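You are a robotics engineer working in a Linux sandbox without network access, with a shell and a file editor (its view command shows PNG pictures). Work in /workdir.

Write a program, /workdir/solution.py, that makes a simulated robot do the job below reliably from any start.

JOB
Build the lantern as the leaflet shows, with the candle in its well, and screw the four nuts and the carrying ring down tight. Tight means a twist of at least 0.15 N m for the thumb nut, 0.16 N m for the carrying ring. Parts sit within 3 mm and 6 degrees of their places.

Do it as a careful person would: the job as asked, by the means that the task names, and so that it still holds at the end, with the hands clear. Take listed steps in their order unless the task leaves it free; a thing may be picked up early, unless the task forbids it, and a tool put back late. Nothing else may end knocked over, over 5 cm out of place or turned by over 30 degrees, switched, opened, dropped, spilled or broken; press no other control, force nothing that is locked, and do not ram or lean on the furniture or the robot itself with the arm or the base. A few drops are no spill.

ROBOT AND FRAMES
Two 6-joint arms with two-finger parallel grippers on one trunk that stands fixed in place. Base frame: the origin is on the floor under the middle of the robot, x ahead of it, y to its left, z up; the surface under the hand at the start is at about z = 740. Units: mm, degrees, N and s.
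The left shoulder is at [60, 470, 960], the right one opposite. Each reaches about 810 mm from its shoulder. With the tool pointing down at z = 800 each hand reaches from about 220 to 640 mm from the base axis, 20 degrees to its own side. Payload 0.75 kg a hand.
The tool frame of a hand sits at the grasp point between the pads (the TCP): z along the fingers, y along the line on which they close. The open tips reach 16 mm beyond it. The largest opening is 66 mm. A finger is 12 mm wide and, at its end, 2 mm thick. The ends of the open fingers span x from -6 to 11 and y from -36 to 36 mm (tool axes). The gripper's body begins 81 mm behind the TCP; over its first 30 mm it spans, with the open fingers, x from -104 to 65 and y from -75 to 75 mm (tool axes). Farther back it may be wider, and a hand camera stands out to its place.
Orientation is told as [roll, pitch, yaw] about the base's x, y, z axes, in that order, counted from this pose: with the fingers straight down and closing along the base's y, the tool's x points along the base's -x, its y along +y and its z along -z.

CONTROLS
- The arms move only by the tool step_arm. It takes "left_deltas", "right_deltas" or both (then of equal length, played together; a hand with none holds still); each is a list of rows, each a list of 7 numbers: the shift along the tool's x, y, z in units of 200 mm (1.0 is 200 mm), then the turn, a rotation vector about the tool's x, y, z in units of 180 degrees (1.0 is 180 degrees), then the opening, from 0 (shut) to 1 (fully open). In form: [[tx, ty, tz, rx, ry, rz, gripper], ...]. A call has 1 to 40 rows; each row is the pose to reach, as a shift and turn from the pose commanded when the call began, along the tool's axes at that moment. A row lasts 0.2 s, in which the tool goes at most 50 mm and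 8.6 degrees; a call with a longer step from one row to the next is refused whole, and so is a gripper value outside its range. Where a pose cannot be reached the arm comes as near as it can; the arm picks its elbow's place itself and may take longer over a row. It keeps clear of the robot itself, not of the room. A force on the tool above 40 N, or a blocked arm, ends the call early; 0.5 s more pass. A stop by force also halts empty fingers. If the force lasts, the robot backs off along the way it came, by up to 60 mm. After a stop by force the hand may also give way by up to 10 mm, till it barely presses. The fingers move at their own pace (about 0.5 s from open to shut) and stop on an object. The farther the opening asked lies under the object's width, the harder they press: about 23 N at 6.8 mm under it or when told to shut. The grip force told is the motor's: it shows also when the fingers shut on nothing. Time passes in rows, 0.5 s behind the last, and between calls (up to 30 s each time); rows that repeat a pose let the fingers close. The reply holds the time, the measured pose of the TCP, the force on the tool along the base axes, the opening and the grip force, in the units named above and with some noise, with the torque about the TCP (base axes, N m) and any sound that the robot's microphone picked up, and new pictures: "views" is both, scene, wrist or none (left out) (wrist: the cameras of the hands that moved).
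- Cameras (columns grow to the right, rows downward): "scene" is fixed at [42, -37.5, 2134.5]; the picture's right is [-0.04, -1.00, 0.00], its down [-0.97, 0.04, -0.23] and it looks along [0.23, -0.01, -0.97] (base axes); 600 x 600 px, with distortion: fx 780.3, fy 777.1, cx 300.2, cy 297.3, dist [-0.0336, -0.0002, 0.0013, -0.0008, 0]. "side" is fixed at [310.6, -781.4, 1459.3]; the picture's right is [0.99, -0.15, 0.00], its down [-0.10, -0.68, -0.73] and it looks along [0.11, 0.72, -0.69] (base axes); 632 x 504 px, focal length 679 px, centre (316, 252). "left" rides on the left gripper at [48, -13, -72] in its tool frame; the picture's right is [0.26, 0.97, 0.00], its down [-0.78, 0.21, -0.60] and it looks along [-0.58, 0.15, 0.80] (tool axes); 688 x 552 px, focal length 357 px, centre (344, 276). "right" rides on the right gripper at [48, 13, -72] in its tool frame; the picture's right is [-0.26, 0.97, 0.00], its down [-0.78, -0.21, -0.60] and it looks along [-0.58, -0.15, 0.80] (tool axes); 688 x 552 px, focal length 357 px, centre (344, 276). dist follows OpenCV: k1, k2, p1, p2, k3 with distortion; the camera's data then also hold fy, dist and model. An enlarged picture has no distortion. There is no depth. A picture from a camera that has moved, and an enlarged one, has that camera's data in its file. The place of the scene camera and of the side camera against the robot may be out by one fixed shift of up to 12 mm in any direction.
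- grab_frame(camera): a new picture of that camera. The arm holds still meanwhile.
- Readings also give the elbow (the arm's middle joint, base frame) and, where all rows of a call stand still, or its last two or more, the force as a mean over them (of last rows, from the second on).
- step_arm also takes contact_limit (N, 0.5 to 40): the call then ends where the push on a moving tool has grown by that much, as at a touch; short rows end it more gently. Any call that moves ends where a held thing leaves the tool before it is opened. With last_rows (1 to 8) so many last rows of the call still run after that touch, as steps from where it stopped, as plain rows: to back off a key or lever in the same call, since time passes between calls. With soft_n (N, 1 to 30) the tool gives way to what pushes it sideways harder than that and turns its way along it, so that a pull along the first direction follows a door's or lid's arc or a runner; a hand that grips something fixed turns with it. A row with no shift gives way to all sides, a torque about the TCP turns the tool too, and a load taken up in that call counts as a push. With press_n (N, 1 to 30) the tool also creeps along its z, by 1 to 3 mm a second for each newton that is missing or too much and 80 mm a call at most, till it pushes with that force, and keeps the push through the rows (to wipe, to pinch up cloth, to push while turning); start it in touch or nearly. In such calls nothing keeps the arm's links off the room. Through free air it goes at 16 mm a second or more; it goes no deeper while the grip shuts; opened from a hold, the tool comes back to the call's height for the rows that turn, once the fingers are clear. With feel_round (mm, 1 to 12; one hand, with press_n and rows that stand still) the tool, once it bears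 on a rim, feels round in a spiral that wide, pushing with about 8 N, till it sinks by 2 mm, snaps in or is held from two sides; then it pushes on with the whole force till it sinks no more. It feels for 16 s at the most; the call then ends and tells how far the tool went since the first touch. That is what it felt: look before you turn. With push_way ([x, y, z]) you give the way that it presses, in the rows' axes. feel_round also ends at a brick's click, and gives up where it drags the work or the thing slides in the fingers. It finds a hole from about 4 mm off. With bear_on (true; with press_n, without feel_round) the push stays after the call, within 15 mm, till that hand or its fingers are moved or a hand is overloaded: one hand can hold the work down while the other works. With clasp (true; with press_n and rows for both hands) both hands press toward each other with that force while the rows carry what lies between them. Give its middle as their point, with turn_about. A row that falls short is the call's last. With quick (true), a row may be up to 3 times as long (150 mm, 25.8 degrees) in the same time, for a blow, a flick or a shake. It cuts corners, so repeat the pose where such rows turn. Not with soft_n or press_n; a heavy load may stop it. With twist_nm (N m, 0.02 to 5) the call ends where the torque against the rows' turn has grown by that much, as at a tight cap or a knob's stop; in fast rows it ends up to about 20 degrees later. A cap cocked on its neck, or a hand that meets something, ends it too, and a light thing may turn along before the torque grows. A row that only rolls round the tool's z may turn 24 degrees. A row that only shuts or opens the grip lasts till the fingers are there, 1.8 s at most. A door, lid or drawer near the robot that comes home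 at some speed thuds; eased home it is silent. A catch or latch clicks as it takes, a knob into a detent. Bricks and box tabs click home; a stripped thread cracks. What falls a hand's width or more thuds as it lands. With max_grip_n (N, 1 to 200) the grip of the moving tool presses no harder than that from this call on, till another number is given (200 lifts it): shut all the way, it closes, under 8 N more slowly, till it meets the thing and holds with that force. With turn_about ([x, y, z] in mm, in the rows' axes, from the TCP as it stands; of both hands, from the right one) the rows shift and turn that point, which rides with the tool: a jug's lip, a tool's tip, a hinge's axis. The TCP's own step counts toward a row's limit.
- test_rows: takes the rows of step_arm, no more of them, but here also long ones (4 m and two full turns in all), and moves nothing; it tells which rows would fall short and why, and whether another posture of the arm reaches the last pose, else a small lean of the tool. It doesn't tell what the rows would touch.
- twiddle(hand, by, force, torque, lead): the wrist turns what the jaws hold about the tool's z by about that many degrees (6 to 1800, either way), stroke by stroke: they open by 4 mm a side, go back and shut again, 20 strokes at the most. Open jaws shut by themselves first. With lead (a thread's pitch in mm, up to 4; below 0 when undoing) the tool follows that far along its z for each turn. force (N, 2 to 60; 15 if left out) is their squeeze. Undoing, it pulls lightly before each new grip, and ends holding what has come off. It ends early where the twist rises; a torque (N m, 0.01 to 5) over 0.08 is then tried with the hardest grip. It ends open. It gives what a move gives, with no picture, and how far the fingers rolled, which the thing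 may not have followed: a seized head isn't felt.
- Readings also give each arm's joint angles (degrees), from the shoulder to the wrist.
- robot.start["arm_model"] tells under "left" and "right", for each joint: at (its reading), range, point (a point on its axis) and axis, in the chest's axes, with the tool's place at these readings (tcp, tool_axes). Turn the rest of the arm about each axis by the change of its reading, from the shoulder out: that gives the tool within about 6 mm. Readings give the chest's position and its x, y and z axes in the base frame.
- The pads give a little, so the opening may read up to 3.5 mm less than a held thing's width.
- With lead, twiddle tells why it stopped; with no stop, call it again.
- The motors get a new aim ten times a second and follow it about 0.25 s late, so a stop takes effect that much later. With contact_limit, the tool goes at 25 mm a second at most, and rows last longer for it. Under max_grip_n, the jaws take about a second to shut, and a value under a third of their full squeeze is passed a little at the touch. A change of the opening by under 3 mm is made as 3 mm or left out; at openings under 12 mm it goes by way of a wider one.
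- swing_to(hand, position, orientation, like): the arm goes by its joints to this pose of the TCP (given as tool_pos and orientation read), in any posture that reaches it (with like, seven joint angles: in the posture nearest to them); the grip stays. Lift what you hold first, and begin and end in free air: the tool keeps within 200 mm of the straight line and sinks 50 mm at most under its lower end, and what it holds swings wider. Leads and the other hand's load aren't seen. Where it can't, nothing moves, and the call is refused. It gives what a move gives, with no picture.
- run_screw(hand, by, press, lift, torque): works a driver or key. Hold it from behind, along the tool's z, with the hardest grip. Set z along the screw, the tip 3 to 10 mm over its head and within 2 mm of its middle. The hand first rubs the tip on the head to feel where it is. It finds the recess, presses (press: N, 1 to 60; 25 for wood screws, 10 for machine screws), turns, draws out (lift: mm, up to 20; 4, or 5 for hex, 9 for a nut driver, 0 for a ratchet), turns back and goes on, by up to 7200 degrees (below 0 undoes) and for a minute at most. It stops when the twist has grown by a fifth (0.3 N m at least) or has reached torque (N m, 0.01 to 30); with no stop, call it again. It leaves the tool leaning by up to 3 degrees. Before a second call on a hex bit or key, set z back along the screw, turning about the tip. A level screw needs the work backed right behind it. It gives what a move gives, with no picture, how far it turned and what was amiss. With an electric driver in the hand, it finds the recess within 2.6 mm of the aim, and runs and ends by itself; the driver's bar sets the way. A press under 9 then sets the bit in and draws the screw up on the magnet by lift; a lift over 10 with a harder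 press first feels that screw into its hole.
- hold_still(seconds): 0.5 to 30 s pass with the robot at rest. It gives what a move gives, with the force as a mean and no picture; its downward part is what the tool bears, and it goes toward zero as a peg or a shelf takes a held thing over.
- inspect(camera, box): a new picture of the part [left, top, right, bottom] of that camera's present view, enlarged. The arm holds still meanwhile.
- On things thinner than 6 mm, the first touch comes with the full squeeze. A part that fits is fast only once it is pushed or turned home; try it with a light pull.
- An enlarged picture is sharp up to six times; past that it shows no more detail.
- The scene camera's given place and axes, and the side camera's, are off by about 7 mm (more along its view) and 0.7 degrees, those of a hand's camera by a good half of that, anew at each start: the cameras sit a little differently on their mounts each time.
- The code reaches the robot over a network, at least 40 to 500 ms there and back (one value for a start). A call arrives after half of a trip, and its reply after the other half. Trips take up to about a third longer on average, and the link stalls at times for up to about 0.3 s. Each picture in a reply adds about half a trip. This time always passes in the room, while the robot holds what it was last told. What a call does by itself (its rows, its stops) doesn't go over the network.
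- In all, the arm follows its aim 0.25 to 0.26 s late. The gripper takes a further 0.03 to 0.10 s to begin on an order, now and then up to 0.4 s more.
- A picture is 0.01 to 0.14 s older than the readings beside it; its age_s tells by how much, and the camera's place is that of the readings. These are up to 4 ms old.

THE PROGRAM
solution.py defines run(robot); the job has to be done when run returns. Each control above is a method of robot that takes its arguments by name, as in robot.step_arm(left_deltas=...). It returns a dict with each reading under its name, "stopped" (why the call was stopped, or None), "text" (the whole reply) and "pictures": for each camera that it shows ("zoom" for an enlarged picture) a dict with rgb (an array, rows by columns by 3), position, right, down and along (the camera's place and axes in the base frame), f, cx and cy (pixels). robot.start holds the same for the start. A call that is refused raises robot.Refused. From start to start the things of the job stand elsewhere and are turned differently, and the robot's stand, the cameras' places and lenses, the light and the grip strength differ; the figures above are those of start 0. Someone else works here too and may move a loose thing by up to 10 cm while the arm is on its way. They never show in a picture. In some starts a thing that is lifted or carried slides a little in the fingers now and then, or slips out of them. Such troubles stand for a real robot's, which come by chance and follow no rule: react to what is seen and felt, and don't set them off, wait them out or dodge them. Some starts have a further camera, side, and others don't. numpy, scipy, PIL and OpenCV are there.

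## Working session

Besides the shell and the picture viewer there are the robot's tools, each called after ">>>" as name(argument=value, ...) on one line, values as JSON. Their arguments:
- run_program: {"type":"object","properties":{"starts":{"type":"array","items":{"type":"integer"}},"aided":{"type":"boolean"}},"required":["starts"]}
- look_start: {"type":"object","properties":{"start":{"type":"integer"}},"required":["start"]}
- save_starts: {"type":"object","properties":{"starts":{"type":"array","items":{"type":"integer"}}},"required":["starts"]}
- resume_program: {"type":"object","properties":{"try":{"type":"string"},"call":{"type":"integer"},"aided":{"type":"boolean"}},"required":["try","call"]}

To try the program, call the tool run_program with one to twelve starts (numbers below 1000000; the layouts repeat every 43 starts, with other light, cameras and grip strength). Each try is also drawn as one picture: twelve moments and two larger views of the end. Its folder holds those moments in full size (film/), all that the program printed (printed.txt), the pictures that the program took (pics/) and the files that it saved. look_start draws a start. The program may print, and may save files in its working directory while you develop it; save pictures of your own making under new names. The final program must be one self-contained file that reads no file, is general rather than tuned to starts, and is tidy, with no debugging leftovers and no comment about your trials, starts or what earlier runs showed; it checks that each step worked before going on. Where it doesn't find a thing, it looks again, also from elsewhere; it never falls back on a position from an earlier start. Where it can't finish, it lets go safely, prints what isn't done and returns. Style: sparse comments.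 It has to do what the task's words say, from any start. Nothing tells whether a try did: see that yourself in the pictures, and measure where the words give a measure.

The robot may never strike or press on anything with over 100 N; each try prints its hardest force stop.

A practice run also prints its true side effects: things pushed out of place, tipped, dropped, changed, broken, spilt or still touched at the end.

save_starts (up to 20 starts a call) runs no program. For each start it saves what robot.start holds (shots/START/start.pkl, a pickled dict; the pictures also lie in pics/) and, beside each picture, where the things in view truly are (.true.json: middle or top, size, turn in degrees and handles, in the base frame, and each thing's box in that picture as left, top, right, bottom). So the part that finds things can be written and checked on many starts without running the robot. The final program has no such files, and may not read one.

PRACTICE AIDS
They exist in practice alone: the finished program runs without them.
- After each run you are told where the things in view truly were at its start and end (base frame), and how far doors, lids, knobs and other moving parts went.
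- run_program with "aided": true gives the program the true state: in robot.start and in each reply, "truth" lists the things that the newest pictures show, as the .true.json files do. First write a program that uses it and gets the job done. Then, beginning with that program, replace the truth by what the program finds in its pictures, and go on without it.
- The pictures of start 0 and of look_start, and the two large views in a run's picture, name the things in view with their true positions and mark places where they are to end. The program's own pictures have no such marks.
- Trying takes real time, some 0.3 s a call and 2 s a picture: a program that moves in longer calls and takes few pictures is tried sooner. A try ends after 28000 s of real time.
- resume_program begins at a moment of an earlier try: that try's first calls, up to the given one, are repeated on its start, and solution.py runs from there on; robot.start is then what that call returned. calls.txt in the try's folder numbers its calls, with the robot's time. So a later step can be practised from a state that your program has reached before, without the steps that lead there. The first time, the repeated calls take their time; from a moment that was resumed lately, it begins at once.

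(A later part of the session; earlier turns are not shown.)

```bash
cd /workdir; cat dev/src/10_geom* dev/src/20_shapes*
```

```text
import time

import cv2
import numpy as np
from scipy.optimize import linear_sum_assignment
from scipy.spatial import ConvexHull
from scipy.spatial.transform import Rotation

X, Y, Z = np.eye(3)
SIDE = {"left": -1, "right": 1}
TOOL_DOWN = np.diag([-1.0, 1.0, -1.0])
CORNERS = [(1, 1), (-1, 1), (-1, -1), (1, -1)]
UPPER, FORE, HAND = float(np.hypot(60, 300)), 300.0, 199.75
MAX_GAP, TIP, TABLE = 66.0, 17.3, 740.0
rng = np.random.default_rng(0)


class Trouble(Exception):
    """A step did not work out."""


# ---------------------------------------------------------------- geometry

def norm(v):
    return np.linalg.norm(v, axis=-1)


def unit(v):
    v = np.asarray(v, float)
    return v / (norm(v)[..., None] + 1e-12)


def rot(v):
    return cv2.Rodrigues(np.radians(np.asarray(v, float)))[0]


def rotvec(R):
    return np.degrees(Rotation.from_matrix(R[:3, :3]).as_rotvec())


def pose(p=(0, 0, 0), R=None):
    T = np.eye(4)
    T[:3, 3] = p
    if R is not None:
        T[:3, :3] = R
    return T


def flat(x, y, z, yaw=0.0):
    return pose((x, y, z), rot((0, 0, yaw)))


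def inv(T):
    return pose(-T[:3, :3].T @ T[:3, 3], T[:3, :3].T)


def apply(T, P):
    return np.asarray(P, float) @ T[:3, :3].T + T[:3, 3]


def shifted(T, d):
    return pose(d) @ T


def turned(T, turn, about):
    return pose(about) @ pose(R=rot(turn)) @ pose(-np.asarray(about)) @ T


def twist(x):
    return pose(x[:3], rot(x[3:]))


def untwist(T):
    return np.r_[T[:3, 3], rotvec(T)]


def yaw_of(T):
    return np.degrees(np.arctan2(T[1, 0] - T[0, 1], T[0, 0] + T[1, 1]))


def lean_of(T):
    return np.degrees(np.arccos(np.clip(T[..., 2, 2], -1, 1)))


def wrap(a, period=360):
    return (a + period / 2) % period - period / 2


def heading(deg):
    return np.array([np.cos(np.radians(deg)), np.sin(np.radians(deg)), 0.0])


def skew(v):
    return np.array([[0, -v[2], v[1]], [v[2], 0, -v[0]], [-v[1], v[0], 0]])


def adjoint(T):
    A = np.zeros((6, 6))
    A[:3, :3] = A[3:, 3:] = T[:3, :3]
    A[:3, 3:] = np.radians(skew(T[:3, 3]) @ T[:3, :3])
    return A


def shoulder(hand):
    return np.array([60.0, -470.0 * SIDE[hand], 960.0])


def chain(hand, q):
    """The tool's pose, and each joint's axis and a point on it."""
    s, start = SIDE[hand], shoulder(hand)
    R1 = rot((0, 0, s * q[0]))
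    R2 = R1 @ rot((0, q[1], 0))
    R3 = R2 @ rot((0, q[2], 0))
    R4 = R3 @ rot((0, 0, s * q[3]))
    R5 = R4 @ rot((0, q[4], 0))
    elbow = start + R2 @ (60, 0, 300)
    wrist = elbow + FORE * R3[:, 2]
    axes = np.array([s * Z, R1[:, 1], R1[:, 1], s * R3[:, 2], R4[:, 1], s * R5[:, 2]])
    points = np.array([start, start, elbow, wrist, wrist, wrist])
    return pose(wrist + HAND * R5[:, 2], R5 @ rot((0, 0, s * q[5]))), axes, points


def forward(hand, q):
    return chain(hand, q)[0]


def inverse(hand, T, near=None):
    """Joint angles for one pose or many, with the elbow up; near chooses between the two wrist postures."""
    s = SIDE[hand]
    w = T[..., :3, 3] - HAND * T[..., :3, 2] - shoulder(hand)
    turn = np.arctan2(w[..., 1], w[..., 0])
    bend = np.arccos(np.clip((norm(w) ** 2 - UPPER ** 2 - FORE ** 2) / (2 * UPPER * FORE), -1, 1))
    lift = np.arctan2(norm(w[..., :2]), w[..., 2]) - np.arctan2(FORE * np.sin(bend), UPPER + FORE * np.cos(bend))
    across = np.stack([-np.sin(turn), np.cos(turn), 0 * turn], -1)
    along = np.stack([np.cos(turn) * np.sin(lift + bend), np.sin(turn) * np.sin(lift + bend), np.cos(lift + bend)], -1)
    M = np.stack([np.cross(across, along), across, along], -2) @ T[..., :3, :3]
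    crook = np.arctan2(60, 300)
    q = np.degrees(np.stack([s * turn, lift - crook, bend + crook, s * np.arctan2(M[..., 1, 2], M[..., 0, 2]),
                             np.arccos(np.clip(M[..., 2, 2], -1, 1)), s * np.arctan2(M[..., 2, 1], -M[..., 2, 0])], -1))
    if near is not None:
        other = np.r_[q[:3], wrap(q[3] + 180), -q[4], wrap(q[5] + 180)]
        if abs(wrap(other - near)).sum() < abs(wrap(q - near)).sum():
            return other
    return q


# ---------------------------------------------------------------- shapes

def box(lo, hi):
    return np.array([(x, y, z) for x in (lo[0], hi[0]) for y in (lo[1], hi[1]) for z in (lo[2], hi[2])], float)


def prism(radius, z0, z1, at=(0, 0), top=None, sides=10):
    ring = np.array([heading(a) for a in np.arange(sides) * 360 / sides])
    return np.vstack([ring * radius + (*at, z0), ring * (top or radius) + (*at, z1)])


def square(half, at=(0, 0), depth=None):
    return [(at[0] + a * half, at[1] + b * (depth or half)) for a, b in ((-1, -1), (1, -1), (1, 1), (-1, 1))]


class Solid:
    """A convex hull."""

    def __init__(self, points):
        self.points = np.asarray(points, float)
        planes = np.unique(ConvexHull(self.points).equations.round(6), axis=0)
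        self.normals, self.offsets = planes[:, :3], -planes[:, 3]
        self.middle = (self.points.min(0) + self.points.max(0)) / 2
        self.radius = norm(self.points - self.middle).max()

    def hides(self, P, eye, grow=-0.15):
        ray = unit(eye - P)
        rate, room = ray @ self.normals.T, self.offsets + grow - P @ self.normals.T
        t = room / np.where(abs(rate) < 1e-9, 1e-9, rate)
        enter = np.maximum(np.where(rate <= -1e-9, t, -1e9).max(1), 0.8)
        return enter < np.minimum(np.where(rate > -1e-9, t, 1e9).min(1), norm(eye - P))

    def distance(self, P):
        return (P @ self.normals.T - self.offsets).max(-1)

    def skin(self, step):
        """Points on the surface, about step apart."""
        found = [self.points]
        for corners in self.points[ConvexHull(self.points).simplices]:
            n = int(norm(corners - corners[[1, 2, 0]]).max() * 1.3 / step) + 1
            a, b = np.tril_indices(n + 1)
            found.append(np.stack([n - a, a - b, b], 1) @ corners / n)
        P = np.vstack(found)
        first = np.unique(np.round(P / step) @ (1, 1e3, 1e6), return_index=True)[1]
        return P[np.union1d(first, range(len(self.points)))]


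class Shape:
    """A part as its creases, the outlines of its round pieces, and convex solids."""

    def __init__(self):
        self.creases, self.rounds, self.solids = [], [], []
        self.groups, self.clear = 0, False

    def line(self, a, b, face, other=None, step=4.0):
        a, b = np.array(a, float), np.array(b, float)
        n = max(2, round(norm(b - a) / step))
        for t in (np.arange(n) + 0.5) / n:
            self.creases.append([*a + (b - a) * t, *unit(b - a), *face, *(face if other is None else other), self.groups])
        self.groups += 1

    def loop(self, corners, z, face=Z, outer=True, step=4.0):
        for a, b in zip(corners, corners[1:] + corners[:1]):
            out = unit((b[1] - a[1], a[0] - b[0], 0))
            self.line((*a, z), (*b, z), out if face is None else face, out if outer else None, step)

    def circle(self, at, radius, n, face=Z, outer=True):
        for k in range(n):
            out = heading(k * 360 / n)
            first = out if face is None else face
            self.creases.append([*at + radius * out, *np.cross(Z, out), *first, *(out if outer else first),
                                 self.groups + 4 * k // n])
        self.groups += 4

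    def cylinder(self, at, radius, z0, z1, n):
        self.rounds += [[*at, z, *Z, radius, self.groups] for z in np.linspace(z0, z1, n)]
        self.groups += 2

    def hoop(self, middle, radius, tube, n):
        outs = [np.array([h[0], 0, h[1]]) for h in map(heading, np.arange(n) * 360 / n)]
        for k, out in enumerate(outs):
            self.rounds.append([*middle + radius * out, *np.cross(Y, out), tube, self.groups + 2 * (4 * k // n)])
        self.groups += 8
        for a, b in zip(outs[::4], outs[4::4] + outs[:1]):
            self.solid([middle + c * (radius + r) + y * Y for c in (a, b) for r in (-2, 2) for y in (-2, 2)])

    def block(self, lo, hi, step=4.0, foot=True):
        corners = [(lo[0], lo[1]), (hi[0], lo[1]), (hi[0], hi[1]), (lo[0], hi[1])]
        self.loop(corners, hi[2], step=step)
        if foot:
            self.loop(corners, lo[2], face=-Z, step=2 * step)
        self.solid(box(lo, hi))

    def solid(self, points):
        self.solids.append(Solid(points))

    def done(self):
        self.creases = np.array(self.creases).reshape(-1, 13)
        self.rounds = np.array(self.rounds).reshape(-1, 8)
        self.points = np.vstack([s.points for s in self.solids])
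        self.middle = (self.points.min(0) + self.points.max(0)) / 2
        self.skin, self.hull = (np.vstack([s.skin(step) for s in self.solids]) for step in (3, 16))
        return self

    def outline(self, eye):
        """Edge points, their directions and their edge numbers, as seen from eye."""
        c = self.creases
        ray = unit(eye - c[:, :3])
        c = c[np.maximum((ray * c[:, 6:9]).sum(1), (ray * c[:, 9:12]).sum(1)) > 0.08]
        P, G, group = [c[:, :3]], [c[:, 3:6]], [c[:, 12]]
        r = self.rounds
        ray = eye - r[:, :3]
        ray -= (ray * r[:, 3:6]).sum(1, keepdims=True) * r[:, 3:6]
        cos = r[:, 6:7] / (norm(ray)[:, None] + 1e-9)
        ok = cos[:, 0] < 0.8
        r, ray, cos = r[ok], unit(ray[ok]), cos[ok]
        for k, side in enumerate((1, -1)):
            P.append(r[:, :3] + r[:, 6:7] * (cos * ray + side * np.sqrt(1 - cos ** 2) * np.cross(r[:, 3:6], ray)))
            G.append(r[:, 3:6])
            group.append(r[:, 7] + k)
        P, G, group = np.vstack(P), np.vstack(G), np.concatenate(group).astype(int)
        ok = norm(np.cross(unit(eye - P), G)) > 0.12
        return P[ok], G[ok], group[ok]


def base_shape():
    s = Shape()
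    s.block((-72, -72, 0), (72, 72, 24))
    s.circle(24 * Z, 23.4, 24, outer=False)
    for a, b in CORNERS:
        at = (50 * a, 50 * b)
        s.loop(square(11.7, at), 24, outer=False, step=5)
        s.cylinder(at, 2.75, 45, 140, 16)
        s.cylinder(at, 2.9, 149, 153, 3)
        s.solid(prism(2.7, 24, 157, at, sides=6))
    return s.done()


def post_shape():
    s = Shape()
    w, g, k = 10.87, 2.05, 6.2
    s.loop([(-w, -w), (w, -w), (w, -g), (k, -g), (k, g), (w, g), (w, w), (g, w), (g, k), (-g, k), (-g, w), (-w, w)],
           120, step=2.5)
    s.circle(120 * Z, 3.45, 12, outer=False)
    s.loop(square(w), 0, face=-Z, step=3)
    for a, b in CORNERS:
        s.line((a * w, b * w, 0), (a * w, b * w, 120), a * X, b * Y, step=6)
    for a in (-g, g):
        s.line((w, a, 0), (w, a, 120), X, step=10)
        s.line((a, w, 0), (a, w, 120), Y, step=10)
    s.solid(box((-w, -w, 0), (w, w, 120)))
    return s.done()


def board_shape():
    s = Shape()
    s.block((-59.8, -59.8, 0), (59.8, 59.8, 10))
    for a, b in CORNERS:
        s.solid(prism(2.5, 10, 36, (35 * a, 35 * b), sides=4))
    return s.done()


def rack_shape():
    s = Shape()
    s.block((-99.8, -57.9, 0), (99.8, 57.9, 20))
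    return s.done()


def roof_shape():
    s = Shape()
    s.block((-68, -68, 0), (68, 68, 8))
    for a, b in CORNERS:
        s.circle(np.array([50 * a, 50 * b, 8.0]), 3.85, 12, outer=False)
    s.block((-16.9, -16.9, 8), (16.9, 16.9, 43.9), step=3, foot=False)
    s.solid(np.vstack([box((-34, -34, 7), (34, 34, 8)), box((-16, -16, 8), (16, 16, 17))]))
    s.cylinder((0, 0), 3.05, 48, 65, 6)
    s.solid(prism(3, 44, 68, sides=6))
    return s.done()


def pane_shape():
    s = Shape()
    s.clear = True
    for face in (Y, -Y):
        def bar(x0, z0, x1, z1, step=5):
            s.line((x0, 1.55 * face[1], z0), (x1, 1.55 * face[1], z1), face, step=step)
        for up in (1, -1):
            bar(-37.6, 56.8 + up * 55.8, 37.6, 56.8 + up * 55.8)
            bar(-31, 56.8 + up * 50.8, 31, 56.8 + up * 50.8)
            for a in (1, -1):
                bar(a * 2.45, 56.8, a * 37.4, 56.8 + up * 50.8)
                bar(0, 56.8 + up * 3.55, a * 32.5, 56.8 + up * 50.8)
        s.line((-43.5, 1.5 * face[1], 113.6), (43.5, 1.5 * face[1], 113.6), Z)
        for a in (1, -1):
            s.line((a * 43.5, 1.5 * face[1], 4), (a * 43.5, 1.5 * face[1], 113), face, a * X, step=8)
    for a in (1, -1):
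        s.line((a * 43.5, -1, 113.6), (a * 43.5, 1, 113.6), Z, step=0.5)
    s.solid(box((-43.5, -1.5, 0), (43.5, 1.5, 113.6)))
    return s.done()


def nut_shape():
    s = Shape()
    s.circle(13 * Z, 10.1, 24)
    s.circle(3 * Z, 10.2, 24, face=-Z)
    s.circle(13 * Z, 3.4, 16, outer=False)
    s.cylinder((0, 0), 10.3, 5, 11, 3)
    s.solid(np.vstack([prism(10.1, 3, 13), prism(7, 0, 3)]))
    return s.done()


def cowl_shape():
    s = Shape()
    s.circle(9 * Z, 27, 36)
    s.circle(0 * Z, 27, 36, face=-Z)
    s.circle(16 * Z, 3.75, 12, outer=False)
    s.solid(np.vstack([prism(26.8, 0, 9), prism(5, 9, 16)]))
    return s.done()


def candle_shape():
    s = Shape()
    s.circle(61.5 * Z, 21.8, 32)
    s.circle(62 * Z, 18, 24, outer=False)
    s.circle(0 * Z, 22, 32, face=-Z)
    s.cylinder((0, 0), 22, 6, 56, 10)
    s.solid(prism(21.6, 0, 61.8))
    s.solid(prism(3, 60, 76, sides=4))
    return s.done()


def ring_shape():
    s = Shape()
    s.circle(12 * Z, 11.9, 24, face=None)
    s.circle(0 * Z, 11.9, 24, face=-Z)
    s.circle(0 * Z, 3.35, 8, face=-Z, outer=False)
    s.cylinder((0, 0), 11.9, 2, 10, 4)
    s.solid(np.vstack([prism(11.8, 0, 12), prism(8, 12, 14)]))
    s.hoop(29 * Z, 15, 2.9, 32)
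    return s.done()


def leaflet_shape():
    s = Shape()
    up, face = np.array([151.5, 0, 262.4]), np.array([-0.866, 0, 0.5])
    corners = [214 * Y, -214 * Y, up - 214 * Y, up + 214 * Y]
    for a, b in zip(corners, corners[1:] + corners[:1]):
        s.line(a, b, face, step=12)
    s.solid([c - depth * face for c in corners for depth in (0, 3)])
    return s.done()


def fingertips_shape(gap):
    s = Shape()
    for side in (1, -1):
        for edge in (((9.6, 0.1, 17.3), (-2.3, -0.1, 17.0)), ((-2.3, -0.1, 17.0), (-17.0, 3.9, -25)),
                     ((7.4, 2.3, 17.3), (13.1, 13.4, -10))):
            s.line(*((np.array(edge) + gap / 2 * Y) * (1, side, 1)), unit((1, 0, -1)), step=2)
    s.solid(box((-1, -1, 0), (1, 1, 1)))
    s.clear = True
    return s.done()


def finger_solid(side):
    levels = ((TIP, -2.5, 9.8, 0, 2.3), (-38, -22, 24, 3, 24), (-52, -27, 27, 4, 26), (-81, -19, 19, 5, 26))
    return Solid([(x, side * y, z) for z, x0, x1, y0, y1 in levels for x in (x0, x1) for y in (y0, y1)])


SHAPES = {"base": base_shape(), "post": post_shape(), "board": board_shape(), "rack": rack_shape(),
          "roof": roof_shape(), "pane": pane_shape(), "nut": nut_shape(), "cowl": cowl_shape(),
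          "candle": candle_shape(), "ring": ring_shape(), "leaflet": leaflet_shape()}
FINGERS = {side: finger_solid(side) for side in (1, -1)}
PALM = [Solid(box((-20, -76, -106), (30, 76, -81))), Solid(box((-119, -22, -140), (25, 22, -94))),
        Solid(box((-32, -32, -225), (32, 32, -100)))]
LENS = Solid(box((20, -26, -96), (65, 26, -74)))
LIMB = Solid(box((-30, -30, -20), (30, 30, 320)))
PLATFORM = Solid(box((-400, -640, 700), (168, 640, 836)))
```

```bash
cd /workdir; cat dev/src/30_view* dev/src/40_world*
```

```text
# ---------------------------------------------------------------- pictures

class View:
    LINEAR = ((np.arange(256) / 255.0) ** 2.2).astype(np.float32)

    def __init__(self, picture):
        self.rgb = np.ascontiguousarray(picture["rgb"])
        self.h, self.w = self.rgb.shape[:2]
        U, _, V = np.linalg.svd(np.array([picture["right"], picture["down"], picture["along"]]).T)
        self.told = pose(picture["position"], U @ V)
        self.f = np.array([picture["f"], picture.get("fy", picture["f"])])
        self.c = np.array([picture["cx"], picture["cy"]]) - 0.5
        self.dist = picture.get("dist")
        self.linear = cv2.GaussianBlur(self.LINEAR[self.rgb], (0, 0), 0.7)
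        self.soft = cv2.GaussianBlur(self.rgb.astype(np.float32), (0, 0), 0.9)
        self.fields = {}

    def pixels(self, P):
        x = P[..., :2] / np.maximum(P[..., 2:], 1e-3)
        if self.dist is not None:
            k1, k2, p1, p2, k3 = self.dist
            a, b = x[..., 0], x[..., 1]
            r = np.minimum(a * a + b * b, 2)
            x = np.stack([a * k + 2 * p1 * a * b + p2 * (r + 2 * a * a),
                          b * k + p1 * (r + 2 * b * b) + 2 * p2 * a * b], -1)
        return x * self.f + self.c

    def inside(self, uv, border=3):
        return ((uv > border) & (uv < (self.w - 1 - border, self.h - 1 - border))).all(-1)

    def lookup(self, image, uv):
        uv = np.asarray(uv)
        u = np.clip(np.rint(uv[..., 0]), 0, self.w - 1).astype(np.intp)
        v = np.clip(np.rint(uv[..., 1]), 0, self.h - 1).astype(np.intp)
        return image[v, u]

    def edge_field(self, blur):
        """Edge directions as doubled-angle vectors, so that clutter cancels when they are blurred."""
        if not self.fields:
            gx, gy = (cv2.Sobel(self.soft, cv2.CV_32F, a, 1 - a, scale=1 / 8) for a in (1, 0))
            xx, xy, yy = (gx * gx).mean(2), (gx * gy).mean(2), (gy * gy).mean(2)
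            self.grain = max(0.35, float(np.sqrt(np.percentile(xx + yy, 40))))
            scale = xx + yy + (3.5 * self.grain + 0.01 * self.soft.mean(2)) ** 2
            self.fields[0] = np.dstack([(xx - yy) / scale, 2 * xy / scale])
        if blur not in self.fields:
            self.fields[blur] = cv2.GaussianBlur(self.fields[0], (0, 0), blur) * max(1.0, 0.6 * blur)
        return self.fields[blur]

    def edges_across(self, uv, normal, reach=5):
        """Offsets and strengths of the edges that cross each normal."""
        self.edge_field(0)
        steps = np.arange(-reach - 1, reach + 1.01, 0.5)
        along = normal[:, ::-1] * (-1, 1)
        strips = []
        for a in (-1.5, 0, 1.5):
            at = ((uv + a * along)[:, None] + steps[None, :, None] * normal[:, None]).astype(np.float32)
            strips.append(cv2.remap(self.linear, at[..., 0], at[..., 1], cv2.INTER_CUBIC,
                                    borderMode=cv2.BORDER_REPLICATE))
        strip = np.maximum(np.mean(strips, 0), 0)
        slope = norm(strip[:, 3:-1] - strip[:, 1:-3])
        level = 255 * strip ** (1 / 2.2)
        strength = norm(level[:, 3:-1] - level[:, 1:-3])[:, 1:-1] / np.sqrt(3) / self.grain
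        a, b, c = slope[:, :-2], slope[:, 1:-1], slope[:, 2:]
        peak = (b >= a) & (b > c) & (strength > 1.8)
        sideways = np.abs(255 * np.maximum(strips[0], 0) ** (1 / 2.2) - 255 * np.maximum(strips[2], 0) ** (1 / 2.2))
        peak &= sideways[:, 3:-3].mean(2) / 3 / self.grain < 0.5 * strength + 0.3
        offset = steps[3:-3] + 0.25 * (a - c) / np.minimum(a - 2 * b + c, -1e-9) * peak
        return offset, np.where(peak, strength / (strength + 4), 0)


class Fit:
    """A shape's pose in a picture, as a twist away from where it was expected."""

    def __init__(self, x, info=None, hit=(), uv=(), surprise=0.0):
        self.x, self.info, self.hit, self.uv, self.surprise = x, info, hit, uv, surprise
        self.hits, self.count = int(np.sum(hit)), len(hit)
        self.share = self.hits / max(self.count, 1)
        self.good = False


def project_edges(view, T, P, G):
    """Pixels, normals and their change with a twist of the shape, for its edge points P along G."""
    Pc = apply(T, P)
    uv = view.pixels(Pc)
    x, y, z = Pc.T
    D = np.zeros((len(P), 2, 3))
    D[:, 0, 0], D[:, 1, 1] = view.f[0] / z, view.f[1] / z
    D[:, 0, 2], D[:, 1, 2] = -view.f[0] * x / z ** 2, -view.f[1] * y / z ** 2
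    D = D @ T[:3, :3]
    normal = unit(np.einsum("nij,nj->ni", D, G))[:, ::-1] * (1, -1)
    return uv, normal, np.concatenate([D, np.radians(np.cross(P[:, None], D))], 2)


def search(view, T, P, G, cov, tries):
    """Twists, drawn from the prior and annealed, that lay the edge points on edges of the picture."""
    keep = rng.permutation(len(P))[:160]
    uv, normal, J = project_edges(view, T, P[keep], G[keep])
    spread = np.sqrt(np.einsum("nij,jk,nik->", J, cov, J) / len(uv))
    if spread < 1.2:
        return [np.zeros(6)]
    wanted = np.stack([normal[:, 0] ** 2 - normal[:, 1] ** 2, 2 * normal[:, 0] * normal[:, 1]], 1).astype(np.float32)
    prior = np.linalg.inv(cov)
    motion = np.einsum("nij,nik->jk", J, J) / len(uv)
    J = J.reshape(-1, 6).T
    xs = 1.2 * rng.standard_normal((int(tries * np.clip(spread / 8, 0.3, 3)), 6)) @ np.linalg.cholesky(cov).T
    xs[0] = 0
    for blur in [b for b in (8, 5, 3, 3, 2, 2) if b < spread / 3] + [1.5, 1, 1]:
        at = uv + (xs @ J).reshape(len(xs), -1, 2)
        score = (view.lookup(view.edge_field(blur), at) * wanted).sum(2) * view.inside(at, 0)
        score = score.mean(1) - 0.004 * np.einsum("ni,ij,nj->n", xs, prior, xs)
        order = xs[np.argsort(-score)[:400]]
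        best, free = [], np.ones(len(order), bool)
        while free.any() and len(best) < 24:
            best.append(order[free.argmax()])
            d = order - best[-1]
            free &= np.einsum("ni,ij,nj->n", d, motion, d) > (0.8 * blur) ** 2
        step = np.linalg.cholesky(np.linalg.inv(4 * motion / blur ** 2 + 3 * prior))
        counts = np.ceil(tries / 10 / (1 + np.arange(len(best)))).astype(int) + 10
        xs = np.repeat(best, counts, 0)
        xs = np.vstack([best, xs + rng.standard_normal(xs.shape) @ step.T])
    return best[:3] + [np.zeros(6)]


def refine(view, T, edges, cov, x):
    prior = np.linalg.inv(cov)
    for widths in ((2.5, 2, 1.5), (1.5, 1, 1)):
        at = T @ twist(x)
        P, G, group = edges(at)
        if len(P) < 8:
            return Fit(x)
        uv, normal, J = project_edges(view, at, P, G)
        J = np.einsum("ni,nij->nj", normal, J)
        offset, strength = view.edges_across(uv, normal)
        rows, dx = np.arange(len(P)), np.zeros(6)
        for width in widths:
            miss = offset - (J @ dx)[:, None]
            k = (strength * np.exp(-0.5 * (miss / width) ** 2)).argmax(1)
            weight = strength[rows, k] / (1 + (miss[rows, k] / (0.6 * width)) ** 2) ** 2
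            # the points of one edge share much of their error
            weight /= 0.3 ** 2 + 0.2 ** 2 * np.bincount(group, weight)[group]
            info = J.T @ (weight[:, None] * J)
            dx = np.linalg.solve(info + prior, J.T @ (weight * offset[rows, k]) - prior @ x)
        x = untwist(twist(x) @ twist(dx))
    hit = (strength[rows, k] > 0.35) & (abs(offset[rows, k] - J @ dx) < 0.9)
    return Fit(x, info, hit, uv, float(x @ prior @ x))


def match(view, T, edges, cov, spread, tries=2500):
    """The best fit of a shape expected at T in the camera's frame; edges(T) gives its visible edge points."""
    P, G, _ = edges(T)
    if len(P) < 8:
        return Fit(np.zeros(6))
    fits = [refine(view, T, edges, cov, x) for x in search(view, T, P, G, spread, tries)]
    return max(fits, key=lambda f: f.hits - 0.3 * f.count - 0.3 * f.surprise)


# ---------------------------------------------------------------- what is where

FIT_NOISE = np.diag([0.08, 0.08, 0.08, 0.03, 0.03, 0.03]) ** 2
ROUGH_NOISE = np.diag([1, 1, 2, 0.4, 0.4, 0.3]) ** 2


class Frame:
    """A pose in its parent's frame. Its error is six states of the world's Kalman filter."""

    def __init__(self, world, local, parent, sd):
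        self.world, n = world, len(world.P)
        self.at = slice(n, n + 6)
        world.P = np.pad(world.P, (0, 6))
        world.frames.append(self)
        self.put(local, parent, sd)

    @property
    def T(self):
        return self.local if self.parent is None else self.parent.T @ self.local

    @property
    def p(self):
        return self.T[:3, 3]

    def put(self, local, parent, sd):
        self.local, self.parent = local, parent
        self.world.P[self.at] = self.world.P[:, self.at] = 0
        self.loosen(sd)

    def loosen(self, sd, about=np.eye(4)):
        A = adjoint(about)
        self.world.P[self.at, self.at] += A @ np.diag(np.square(sd)) @ A.T

    def attach(self, parent):
        local, J = self.T, self.jacobian()
        if parent is not None:
            local, J = inv(parent.T) @ local, self.jacobian_in(parent)
        A = np.eye(len(self.world.P))
        A[self.at] = J
        self.local, self.parent, self.world.P = local, parent, A @ self.world.P @ A.T

    def own_jacobian(self):
        return np.eye(6)

    def jacobian(self):
        J = np.zeros((6, len(self.world.P)))
        if self.parent is not None:
            J = adjoint(inv(self.local)) @ self.parent.jacobian()
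        J[:, self.at] = self.own_jacobian()
        return J

    def jacobian_in(self, other):
        return self.jacobian() - adjoint(inv(self.T) @ other.T) @ other.jacobian()

    def doubt_in(self, other):
        H = self.jacobian_in(other)
        return H @ self.world.P @ H.T

    def correct(self, x):
        self.local = self.local @ twist(x)

    def under(self, other):
        return self is other or (self.parent is not None and self.parent.under(other))


class Joints(Frame):
    """The wrist's flange, from the joints' readings and their unknown offsets."""

    def __init__(self, world, hand, q):
        self.hand, self.q, self.offsets = hand, q, np.zeros(6)
        root = Frame(world, pose(shoulder(hand)), None, (4, 4, 4, 0.3, 0.3, 0.3))
        super().__init__(world, np.eye(4), root, (1, 1, 1.3, 2, 2.5, 2.5))
        self.correct(0)

    def correct(self, x):
        self.offsets = self.offsets + x
        self.local = shifted(forward(self.hand, self.q + self.offsets), -shoulder(self.hand))

    def own_jacobian(self):
        T, axes, points = chain(self.hand, self.q + self.offsets)
        return np.hstack([np.radians(np.cross(axes, T[:3, 3] - points)) @ T[:3, :3], axes @ T[:3, :3]]).T


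class Body(Frame):
    def __init__(self, world, kind):
        super().__init__(world, np.eye(4), None, np.ones(6))
        self.kind, self.shape = kind, SHAPES[kind]
        self.found, self.seat = False, None

    @property
    def middle(self):
        return apply(self.T, self.shape.middle)

    def solids(self):
        return [(self.T, s) for s in self.shape.solids]

    def load(self):
        """This body and all that stands on it."""
        return [self] + [b for group in self.world.parts.values() for b in group if b is not self and b.under(self)]

    def nudge(self, shift, turn, lift=0.0, lean=0.0):
        """Allows for a move along the table, and perhaps a little off it."""
        self.loosen((shift, shift, lift, lean, lean, turn), inv(self.T) @ pose(self.middle))

    def rest(self, T, shift=2.0, turn=2.0):
        self.put(T, None, np.zeros(6))
        self.nudge(shift, turn, *((0.1, 0.03) if lean_of(T) < 1 else (0.7, 6)))
        self.seat = None
        for body in self.load():
            body.found = True

    def forget(self):
        self.put(self.T, None, np.ones(6))
        self.seat = None
        for body in self.load():
            body.found = False


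class World:
    def __init__(self):
        self.P, self.frames, self.arms = np.zeros((0, 0)), [], {}
        self.parts = {kind: [Body(self, kind) for _ in range(4 if kind in ("post", "pane", "nut") else 1)]
                      for kind in SHAPES}
        for post, (a, b) in zip(self.parts["post"], CORNERS):
            post.put(flat(35 * a, 35 * b, 10), self.one("board"), (0.5, 0.5, 0.2, 0.1, 0.1, 1))
        for pane, x in zip(self.parts["pane"], (-75, -25, 25, 75)):
            pane.put(flat(x, 0, 6, 90), self.one("rack"), (1, 0.4, 0.2, 1, 0.1, 0.3))

    @property
    def bodies(self):
        return [b for group in self.parts.values() for b in group if b.found]

    @property
    def tools(self):
        return [arm.tool for arm in self.arms.values()]

    def one(self, kind):
        return self.parts[kind][0]

    def absorb(self, H, cov, x, info):
        """Takes in the best twist x of a measurement with the prior cov and the information info."""
        prior = np.linalg.inv(cov)
        gain = self.P @ H.T @ prior
        self.P = self.P - gain @ (cov - np.linalg.inv(info + prior)) @ gain.T
        self.P = (self.P + self.P.T) / 2
        step = gain @ x
        for frame in self.frames:
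            frame.correct(step[frame.at])

    def assume(self, body, T, sd):
        """Takes in that a body lies within sd of the pose T, which rides with its parent."""
        H = body.jacobian_in(body.parent)
        cov, info = H @ self.P @ H.T + FIT_NOISE, np.diag(1 / np.square(sd))
        self.absorb(H, cov, np.linalg.solve(info + np.linalg.inv(cov), info @ untwist(inv(body.T) @ T)), info)

    def screens(self, camera, but=()):
        """What may hide an edge: solids in the camera's frame, each with a margin."""
        back = inv(camera.T)
        found = [(back @ T, s, 0.5) for b in self.bodies if b not in but and not b.shape.clear for T, s in b.solids()]
        found.append((back, PLATFORM, 3))
        for arm in self.arms.values():
            if camera is arm.camera:
                found += [(back @ T, s, 0.6) for T, s in arm.fingers()]
            else:
                found += [(back @ T, s, 5) for T, s in arm.solids()]
        return found

    @staticmethod
    def unhidden(view, P, screens):
        """Which of the points P, in the camera's frame, show in the view."""
        ok = (P[:, 2] > 15) & view.inside(view.pixels(P))
        rays, far = unit(P), norm(P)
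        for T, solid, margin in screens:
            middle = apply(T, solid.middle)
            reach = solid.radius + margin
            near = ok & (norm(np.cross(rays, middle)) < reach) & (far > norm(middle) - reach)
            if near.any():
                back = inv(T)
                ok[near] = ~solid.hides(apply(back, P[near]), back[:3, 3], margin)
        return ok

    def edges(self, view, parts, screens):
        """A function that gives the visible edge points of some rigidly joined shapes at a pose."""
        def visible(T):
            found = []
            for k, (shape, local) in enumerate(parts):
                P, G, group = shape.outline(inv(T @ local)[:3, 3])
                found.append((apply(local, P), G @ local[:3, :3].T, group + 100 * k))
            P, G, group = map(np.concatenate, zip(*found))
            own = [(T @ local, s, -0.15) for shape, local in parts if not shape.clear for s in shape.solids]
            ok = self.unhidden(view, apply(T, P), screens + own)
            return P[ok], G[ok], group[ok]
        return visible

    def fit(self, view, camera, bodies, noise=FIT_NOISE, near=None):
        """Fits bodies as one rigid group, looking no farther than near (mm and degrees) if that is given."""
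        first = bodies[0]
        H = first.jacobian_in(camera)
        cov = spread = H @ self.P @ H.T + noise
        if near is not None:
            A = adjoint(pose(first.shape.middle))
            spread = np.linalg.inv(np.linalg.inv(cov) + np.linalg.inv(A @ np.diag(np.repeat(near, 3) ** 2.0) @ A.T))
        edges = self.edges(view, [(b.shape, inv(first.T) @ b.T) for b in bodies], self.screens(camera, bodies))
        fit = match(view, inv(camera.T) @ first.T, edges, cov, spread)
        fit.H, fit.cov = H, cov
        return fit

    def measure(self, view, camera, bodies, least=0.55, **options):
        """As fit, and a good fit corrects the estimate."""
        fit = self.fit(view, camera, bodies, **options)
        fit.good = fit.hits >= 12 and fit.share >= least and fit.surprise < (80 if fit.hits > 10 + 0.7 * fit.count else 30)
        if fit.good:
            self.absorb(fit.H, fit.cov, fit.x, fit.info)
        return fit
```

```bash
cd /workdir; cat dev/src/45_find* dev/src/50_arm*
```

```text
# ---------------------------------------------------------------- finding things

# Bounds on log(green), log(red / blue) and log(red / green), all against the table's grey.
BROWN, WOOD = ((-1.6, 0.07, 0.05), (-0.42, 0.42, 0.25)), ((-0.5, 0.24, 0.06), (0.4, 0.65, 0.23))
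WHITE, GREY = ((0.08, -0.16, -0.08), (1, 0.14, 0.06)), ((-0.55, -0.07, -0.04), (0.18, 0.08, 0.04))
COLOURS = {"base": BROWN, "roof": BROWN, "board": WOOD, "rack": WOOD, "leaflet": WHITE, "post": WHITE, "pane": WHITE,
           "candle": ((-0.25, 0.085, -0.02), (0.7, 0.27, 0.085)), "cowl": ((-2.5, 0.55, 0.36), (0.6, 1.7, 0.85)),
           "nut": ((-1.8, 0.68, 0.08), (0.9, 2.4, 0.35)), "ring": ((-4, -0.3, -0.15), (-0.58, 0.07, 0.05))}
AREA = ((150, -760), (800, 640))


def grid(lo, hi, step, z=TABLE):
    x, y = np.meshgrid(np.arange(lo[0], hi[0], step), np.arange(lo[1], hi[1], step), indexing="ij")
    return np.dstack([x, y, np.full(x.shape, z, float)])


def resting(kind, turn):
    R = rot(turn)
    return pose(-(SHAPES[kind].points @ R[2]).min() * Z, R)


def ways_to_rest(kind):
    """A part's stable poses on a table, the usual one first, each with the turn after which it looks the same."""
    turns = {"base": [((0, 0, 0), 90)], "board": [((0, 0, 0), 90)], "rack": [((0, 0, 0), 180)],
             "roof": [((0, 0, 0), 90)], "pane": [((90, 0, 0), 180)],
             "post": [((0, 0, 0), 90), ((90, 0, 0), 180)], "ring": [((106, 0, 0), 360), ((0, 0, 0), 180)],
             "candle": [((0, 0, 0), 0), ((90, 0, 0), 360)], "cowl": [((0, 0, 0), 0), ((180, 0, 0), 0)],
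             "nut": [((0, 0, 0), 0), ((180, 0, 0), 0), ((90, 0, 0), 180)]}
    return [(resting(kind, turn), period) for turn, period in turns[kind]]


def level(T, ways):
    """The stable pose that is nearest to T."""
    rest = max((r for r, _ in ways), key=lambda r: r[2, :3] @ T[2, :3])
    return pose((*T[:2, 3], TABLE + rest[2, 3]), rot((0, 0, yaw_of(T @ inv(rest)))) @ rest[:3, :3])


class Sight:
    """A picture with its camera, and what of the table it shows."""

    def __init__(self, world, view, camera, enlarge=None):
        self.world, self.view, self.camera, self.enlarge = world, view, camera, enlarge
        P = grid((250, -400), (650, 400), 8).reshape(-1, 3)
        colours = view.lookup(view.soft, self.pixels(P[self.shows(P)]))
        colours = colours if len(colours) > 200 else view.soft[::4, ::4].reshape(-1, 3)
        plain = (colours[:, 1] > 75) & (np.ptp(colours, axis=1) < 0.18 * colours[:, 1])
        grey = np.median(colours[plain] if plain.any() else colours, 0)
        r, g, b = np.log((view.soft + 2) / (grey + 2)).transpose(2, 0, 1)
        self.tones = np.dstack([g, r - b, r - g])

    def pixels(self, P):
        return self.view.pixels(apply(inv(self.camera.T), P))

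    def shows(self, P, but=()):
        return self.world.unhidden(self.view, apply(inv(self.camera.T), P), self.world.screens(self.camera, but))

    def mask(self, bounds):
        return ((self.tones > bounds[0]) & (self.tones < bounds[1])).all(2).astype(np.float32)

    def unexplained(self, kind):
        """Where the kind's colour shows and no known thing of that colour accounts for it."""
        mask = self.mask(COLOURS[kind])
        known = [(T, s) for b in self.world.bodies if COLOURS[b.kind] == COLOURS[kind] for T, s in b.solids()]
        known += [(T, s) for arm in self.world.arms.values() for T, s in arm.solids()] + [(np.eye(4), PLATFORM)]
        for T, solid in known:
            P = apply(inv(self.camera.T) @ T, solid.points)
            if P[:, 2].min() > 5:
                outline = cv2.convexHull(np.clip(self.view.pixels(P), -5000, 5000).astype(np.int32))
                cv2.fillConvexPoly(mask, outline, 0)
        return mask

    def blobs(self, kind, ways, area=AREA):
        """Poses on the table at which a part would cover its colour, with the table round it; the best first."""
        view, shape = self.view, SHAPES[kind]
        own, table = self.unexplained(kind), self.mask(GREY)
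        solids = shape.solids if kind == "ring" else shape.solids[:1]
        size = 2 * max(s.radius for s in solids)
        inner = np.vstack([s.middle + 0.8 * (s.skin(size / 7) - s.middle) for s in solids])
        inner = inner[rng.permutation(len(inner))[:70]]
        hull, middle = np.vstack([s.points for s in solids]), shape.middle
        places = grid(*area, np.clip(size / 16, 2.5, 16)).reshape(-1, 3)
        places = places[apply(inv(self.camera.T), places)[:, 2] > 30]
        places = places[view.inside(self.pixels(places), -view.w / 4)]
        if not len(places):
            return []
        scale = view.f[0] / np.median(norm(places - self.camera.p))
        near = cv2.blur(own, (max(3, int(size * scale * 0.7)),) * 2)
        outward = np.array([heading(a)[:2] for a in range(0, 360, 24)])
        found = []
        for rest, period in ways:
            at = places[view.lookup(near, self.pixels(places + apply(rest, middle)[2] * Z)) > 0.12]
            for yaw in np.arange(-period / 2, period / 2, 10) if period else [0]:
                T = flat(0, 0, 0, yaw) @ shifted(rest, -apply(rest, middle) * (1, 1, 0))
                uv = self.pixels(at[:, None] + apply(T, inner))
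                seen = view.inside(uv, 0)
                score = (view.lookup(own, uv) * seen).sum(1) / np.maximum(seen.sum(1), 0.7 * len(inner))
                best = np.argsort(-score)[:400]
                uv = self.pixels(at[best, None] + apply(T, hull))
                corners = np.take_along_axis(uv, (uv @ outward.T).argmax(1)[..., None], 1)
                uv = corners + (1.5 + 3 * scale) * outward
                score = score[best] * (0.45 + 0.55 * view.lookup(table, uv).mean(1)) - 0.5 * view.lookup(own, uv).mean(1)
                found += [(s, at[k], T) for s, k in zip(score, best) if s > 0.2]
        picked = []
        for score, place, T in sorted(found, key=lambda f: -f[0]):
            if len(picked) < 8 and all(norm(place - other) > 0.6 * size for _, other, _ in picked):
                picked.append((score, place, T))
        return [(score, shifted(T, place)) for score, place, T in picked]

    def close_up(self, bodies):
        """An enlarged picture of the bodies, if the camera is far from them."""
        if self.enlarge is None:
            return self.view
        uv = self.pixels(np.vstack([apply(b.T, b.shape.points) for b in bodies]))
        half = int(np.clip(np.ptp(uv, axis=0).max() / 2 + 14, 55, 220))
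        u, v = np.clip((uv.min(0) + uv.max(0)) / 2, half, (self.view.w - half, self.view.h - half)).astype(int).tolist()
        return self.enlarge([u - half, v - half, u + half, v + half])

    def discover(self, body, ways, area=AREA):
        """Looks for a body that is not yet found, by its colour first and then by its edges."""
        trials, group = [], body.load()
        for score, T in self.blobs(body.kind, ways, area):
            body.rest(T, 40, 30)
            if self.shows(apply(T, body.shape.points), group + self.world.parts["pane"]).mean() > 0.3:
                fit = self.world.fit(self.view, self.camera, group, ROUGH_NOISE, (6, 6))
                trials.append((score + fit.hits / (fit.count + 10), T @ twist(fit.x) if fit.share > 0.5 else T))
        for score, T in sorted(trials, key=lambda t: -t[0])[:3]:
            body.rest(level(T, ways), 40, 30)
            if score > 0.7 and self.world.measure(self.close_up(group), self.camera, group, 0.6,
                                                  noise=ROUGH_NOISE, near=(5, 8)).good:
                return True
        body.forget()
        return False

    def table_front(self):
        """How near to the robot the table is seen to come."""
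        nearest = min(apply(b.T, b.shape.points)[:, 0].min() for b in self.world.bodies)
        P = grid((150, -380), (nearest + 8, 380), 3)[::-1]
        seen = self.shows(P.reshape(-1, 3)).reshape(P.shape[:2])
        tone = self.view.lookup(self.tones[..., 0], self.pixels(P))
        for k in range(2, len(P) - 2):
            both = seen[k - 2:k + 3].all(0)
            if both.sum() < 30 or np.median(np.ptp(tone[k - 2:k + 3, both], axis=0)) > 0.06:
                return min(P[k, 0, 0], nearest)
        return min(170, nearest)

    def find_leaflet(self):
        """It stands behind the parts and faces the robot."""
        leaflet, white = self.world.one("leaflet"), self.mask(WHITE)
        places = np.array([b.p for b in self.world.bodies])
        inner = leaflet.shape.middle + 0.95 * (leaflet.shape.solids[0].skin(25) - leaflet.shape.middle)
        trials = []
        for x in (20, 90, 160):
            for y in (-100, 0, 100, 200):
                leaflet.rest(flat(places[:, 0].max() + x, self.world.one("base").p[1] + y, TABLE), 200, 15)
                fit = self.world.fit(self.view, self.camera, [leaflet], near=(40, 9))
                T = leaflet.T @ twist(fit.x)
                trials.append((fit.hits / (fit.count + 15) + 0.5 * self.view.lookup(white, self.pixels(apply(T, inner))).mean(), T))
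        score, T = max(trials, key=lambda t: t[0])
        leaflet.rest(flat(*T[:2, 3], TABLE, yaw_of(T)), 4, 1)
        if score < 0.6:
            leaflet.forget()
        return leaflet.found


# ---------------------------------------------------------------- the arms

FRICTION = np.array([0.15, 0.65, 0.3, 0.15, 0.2, 0.2])
STIFFNESS = np.array([43, 265, 227, 78, 37, 10.4])
LOWEST = np.array([-150, -95, 25, -110, 12, -165])
HIGHEST = np.array([150, 66, 170, 110, 121, 165])
PARKED = np.array([-70.0, -35, 110, 0, 95, -50])
FLEX = np.array([0.3, 0.3, 0.3, 0.06, 0.06, 0.06])


def between(A, B, t):
    return pose(A[:3, 3] + t * (B[:3, 3] - A[:3, 3]), A[:3, :3] @ rot(t * rotvec(inv(A) @ B)))


def play(paths, free=True, turn=8.0, **options):
    """Takes arms along paths of joint readings, leading each joint by its friction. Returns why they stopped, if so."""
    arms = list(paths)
    count = max(map(len, paths.values()))
    todo = [np.array([paths[arm][min(k, len(paths[arm]) - 1)] for arm in arms]) for k in range(count)]
    while todo:
        start = before = np.array([arm.q for arm in arms])
        aims = [np.array([arm.aim for arm in arms])]
        lead = aims[0] - start
        while todo and len(aims) < 36:
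            lead = np.clip(lead + 4 * (todo[0] - before), -FRICTION, FRICTION)
            before = todo.pop(0)
            x = np.array([untwist(inv(forward(arm.hand, a)) @ forward(arm.hand, b))
                          for arm, a, b in zip(arms, aims[-1], before + lead)])
            pieces = 1 + int(max(norm(x[:, :3]).max() / 46, norm(x[:, 3:]).max() / turn))
            aims += list(np.linspace(aims[-1], before + lead, pieces + 1)[1:])
        aims = np.array(aims[1:41])
        reply = arms[0].robot.step_arm(**{arm.hand + "_deltas": arm.rows(aims[:, k]) for k, arm in enumerate(arms)}, **options)
        for k, arm in enumerate(arms):
            arm.read(reply)
            arm.aim = arm.q.copy() if reply["stopped"] else aims[-1, k]
            if free and not reply["stopped"]:
                lag = arm.aim - arm.q
                stuck = lag - np.clip(lag, -1.3 * FRICTION, 1.3 * FRICTION)
                arm.aim = arm.aim - np.where(abs(arm.q - start[k]) > 0.15, 0.7 * (lag - lead[k]), stuck)
        if reply["stopped"]:
            return reply["stopped"]
    return None


class Arm:
    def __init__(self, robot, world, hand):
        self.robot, self.world, self.hand = robot, world, hand
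        read = self.read_pose(robot.start)
        self.mount = inv(read) @ View(robot.start["pictures"][hand]).told
        self.joints = Joints(world, hand, inverse(hand, read))
        self.wrist = Frame(world, np.eye(4), self.joints, (1.2, 1.2, 0.7, 0.3, 0.3, 0.3))
        self.tool = Frame(world, np.eye(4), self.wrist, FLEX)
        self.camera = Frame(world, self.mount, self.tool, (2.8, 2.8, 4.9, 0.25, 0.25, 0.25))
        self.aim = self.q.copy()
        self.read(robot.start)
        self.opening = MAX_GAP
        world.arms[hand] = self

    @property
    def q(self):
        return self.joints.q

    @property
    def T(self):
        return self.tool.T

    @property
    def held(self):
        return next((b for b in self.world.bodies if b.parent is self.tool), None)

    def read_pose(self, reply):
        turn = Rotation.from_euler("xyz", reply[self.hand + "_orientation"], degrees=True)
        return pose(reply[self.hand + "_tool_pos"], turn.as_matrix() @ TOOL_DOWN)

    def read(self, reply):
        self.reply = reply
        self.gap = reply[self.hand + "_finger_gap"]
        self.force = np.array(reply.get(self.hand + "_mean force", reply[self.hand + "_contact_force"]))
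        self.arrive(self.read_pose(reply))
        return reply

    def arrive(self, read):
        q = inverse(self.hand, read, self.q)
        keep, at = np.exp(-norm(q - self.q) / 40), self.tool.at
        self.world.P[at] *= keep
        self.world.P[:, at] *= keep
        self.tool.loosen(FLEX * np.sqrt(1 - keep ** 2))
        self.tool.local = twist(keep * untwist(self.tool.local))
        self.joints.q = q
        self.joints.correct(0)

    def picture(self, zoom=None):
        if zoom is None:
            view = View(self.robot.grab_frame(camera=self.hand)["pictures"][self.hand])
        else:
            view = View(self.robot.inspect(camera=self.hand, box=zoom)["pictures"]["zoom"])
        self.arrive(view.told @ inv(self.mount))
        return view

    def sight_fingers(self, view):
        """Fixes the camera's place on the hand by the fingertips in its picture."""
        H = self.tool.jacobian_in(self.camera)
        cov = H @ self.world.P @ H.T + FIT_NOISE
        edges = self.world.edges(view, [(fingertips_shape(self.gap), np.eye(4))], [])
        fit = match(view, inv(self.camera.local), edges, cov, cov)
        if fit.share > 0.7:
            self.world.absorb(H, cov, fit.x, fit.info)
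        return fit.share > 0.7

    def fingers(self, T=None):
        T = self.T if T is None else T
        return [(T @ pose(side * self.gap / 2 * Y), solid) for side, solid in FINGERS.items()]

    def solids(self):
        points = chain(self.hand, self.q + self.joints.offsets)[2]
        limbs = []
        for a, b in (points[1:3], points[2:4]):
            z = unit(b - a)
            y = unit(np.cross(Z, z))
            limbs.append((pose(a, np.array([np.cross(y, z), y, z]).T), LIMB))
        return self.fingers() + [(self.T, s) for s in PALM + [LENS]] + limbs

    def solve(self, T):
        """The readings at which the tool truly has the pose T."""
        nominal = shifted(inv(self.joints.parent.T) @ T @ inv(self.wrist.local @ self.tool.local), shoulder(self.hand))
        return inverse(self.hand, nominal) - self.joints.offsets

    def pose_at(self, q):
        flange = shifted(forward(self.hand, q + self.joints.offsets), -shoulder(self.hand))
        return self.joints.parent.T @ flange @ self.wrist.local @ self.tool.local

    def strain(self, T):
        """How awkward each of the poses T is; infinite where the arm cannot take it."""
        q = self.solve(T)
        cost = ((np.maximum(60 - q[..., 2], 0) / 20) ** 2 + (q[..., 3] / 70) ** 2 + ((180 - lean_of(T)) / 28) ** 2
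                + (np.maximum(35 - q[..., 4], 0) / 15) ** 2 + (np.maximum(abs(q[..., 5]) - 110, 0) / 35) ** 2)
        return np.where(((q > LOWEST) & (q < HIGHEST)).all(-1), cost, np.inf)

    def play(self, path, **options):
        return play({self: path}, **options)

    def rows(self, aims):
        back = inv(forward(self.hand, self.aim))
        return [[*map(float, untwist(back @ forward(self.hand, q)) / (200, 200, 200, 180, 180, 180)),
                 self.opening / MAX_GAP] for q in aims]

    def line(self, T, step=30.0, start=None):
        A = self.T if start is None else start
        x = untwist(inv(A) @ T)
        n = int(max(1, np.ceil(norm(x[:3]) / step), np.ceil(norm(x[3:]) / min(6, step))))
        return [self.solve(between(A, T, (k + 1) / n)) for k in range(n)]

    def curve(self, corners, step=38.0):
        """Rows along straight pieces in joint space, eased at both ends."""
        qs = np.vstack([np.linspace(a, b, 25)[1:] for a, b in zip([self.q] + corners, corners)])
        qs = np.vstack([self.q, qs])
        poses = [forward(self.hand, q) for q in qs]
        steps = np.array([untwist(inv(A) @ B) for A, B in zip(poses, poses[1:])])
        effort = np.max([norm(steps[:, :3]) / step, norm(steps[:, 3:]) / 7.2, abs(np.diff(qs, axis=0)).max(1) / 14], 0)
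        effort = np.r_[0, np.cumsum(effort + 1e-9)]
        pace = np.ones(int(np.ceil(effort[-1])) + 1)
        pace[[0, -1]] = 0.5
        marks = np.cumsum(pace) / pace.sum() * effort[-1]
        return list(np.array([np.interp(marks, effort, q) for q in qs.T]).T)

    def move(self, T, step=30.0, **options):
        path = self.line(T, step)
        return self.play(path + path[-1:], **options)

    def settle(self, T, point=(0, 0, 0), within=0.6, tries=6):
        """Corrects until a point of the tool is within so many mm of where it lies with the tool at T."""
        for _ in range(tries):
            miss = apply(T, point) - apply(self.T, point)
            if norm(miss * (1, 1, 0.6)) < within and norm(rotvec(inv(self.T) @ T)) < 0.3 + within / 2:
                return True
            if self.move(T):
                break
        return False

    def sway(self, T, point, press, reach, turn=(0, 0), rows=12, lead_in=()):
        """Bears down from T with a force that grows from press[0] to press[1], while a point of the tool
        sways by reach in all directions, rocks by turn[0] and twists by turn[1]."""
        q, at = self.solve(T), apply(T, point)
        _, axes, pivots = chain(self.hand, q + self.joints.offsets)
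        J = np.cross(axes, at - pivots) / 1000
        give = np.degrees(J / STIFFNESS[:, None])
        soft = give[:, :2] * np.array([1, 0, 0, 1, 1, 1])[:, None]
        soft = soft @ np.linalg.inv(1000 * np.radians(J[:, :2].T @ soft))
        sink = -give[:, 2] + 0.5 * soft @ (1000 * np.radians(J[:, :2].T @ give[:, 2]))
        spin = np.array([self.solve(turned(T, axis, at)) - q for axis in (X, Y, Z)]).T
        path, phase = list(lead_in), rng.uniform(0, 360)
        for k in range(1, rows + 1):
            force, size = (np.interp(k, (1, rows), x) for x in (press, reach))
            side = np.sin(k * np.pi / 3) * heading(phase + 11 * k)
            angles = turn[0] * np.cross(side, Z) + turn[1] * np.sin(k * np.pi / 4) * Z
            path.append(q + force * sink + soft @ (size * side[:2]) + spin @ angles)
        return self.play(path + path[-1:], free=False)

    def roll(self, angle, step, **options):
        """Turns the wrist alone; a positive angle tightens."""
        ends = np.linspace(0, angle * SIDE[self.hand], int(abs(angle) / step) + 2)[1:]
        aims = self.aim + np.outer(np.r_[ends, ends[-1]], np.arange(6) == 5)
        reply = self.read(self.robot.step_arm(**{self.hand + "_deltas": self.rows(aims)}, **options))
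        self.aim[5] = self.q[5] if reply["stopped"] else aims[-1, 5]
        return reply["stopped"]

    def grip(self, opening):
        self.opening = opening
        self.read(self.robot.step_arm(**{self.hand + "_deltas": self.rows([self.aim] * 2)}))
```

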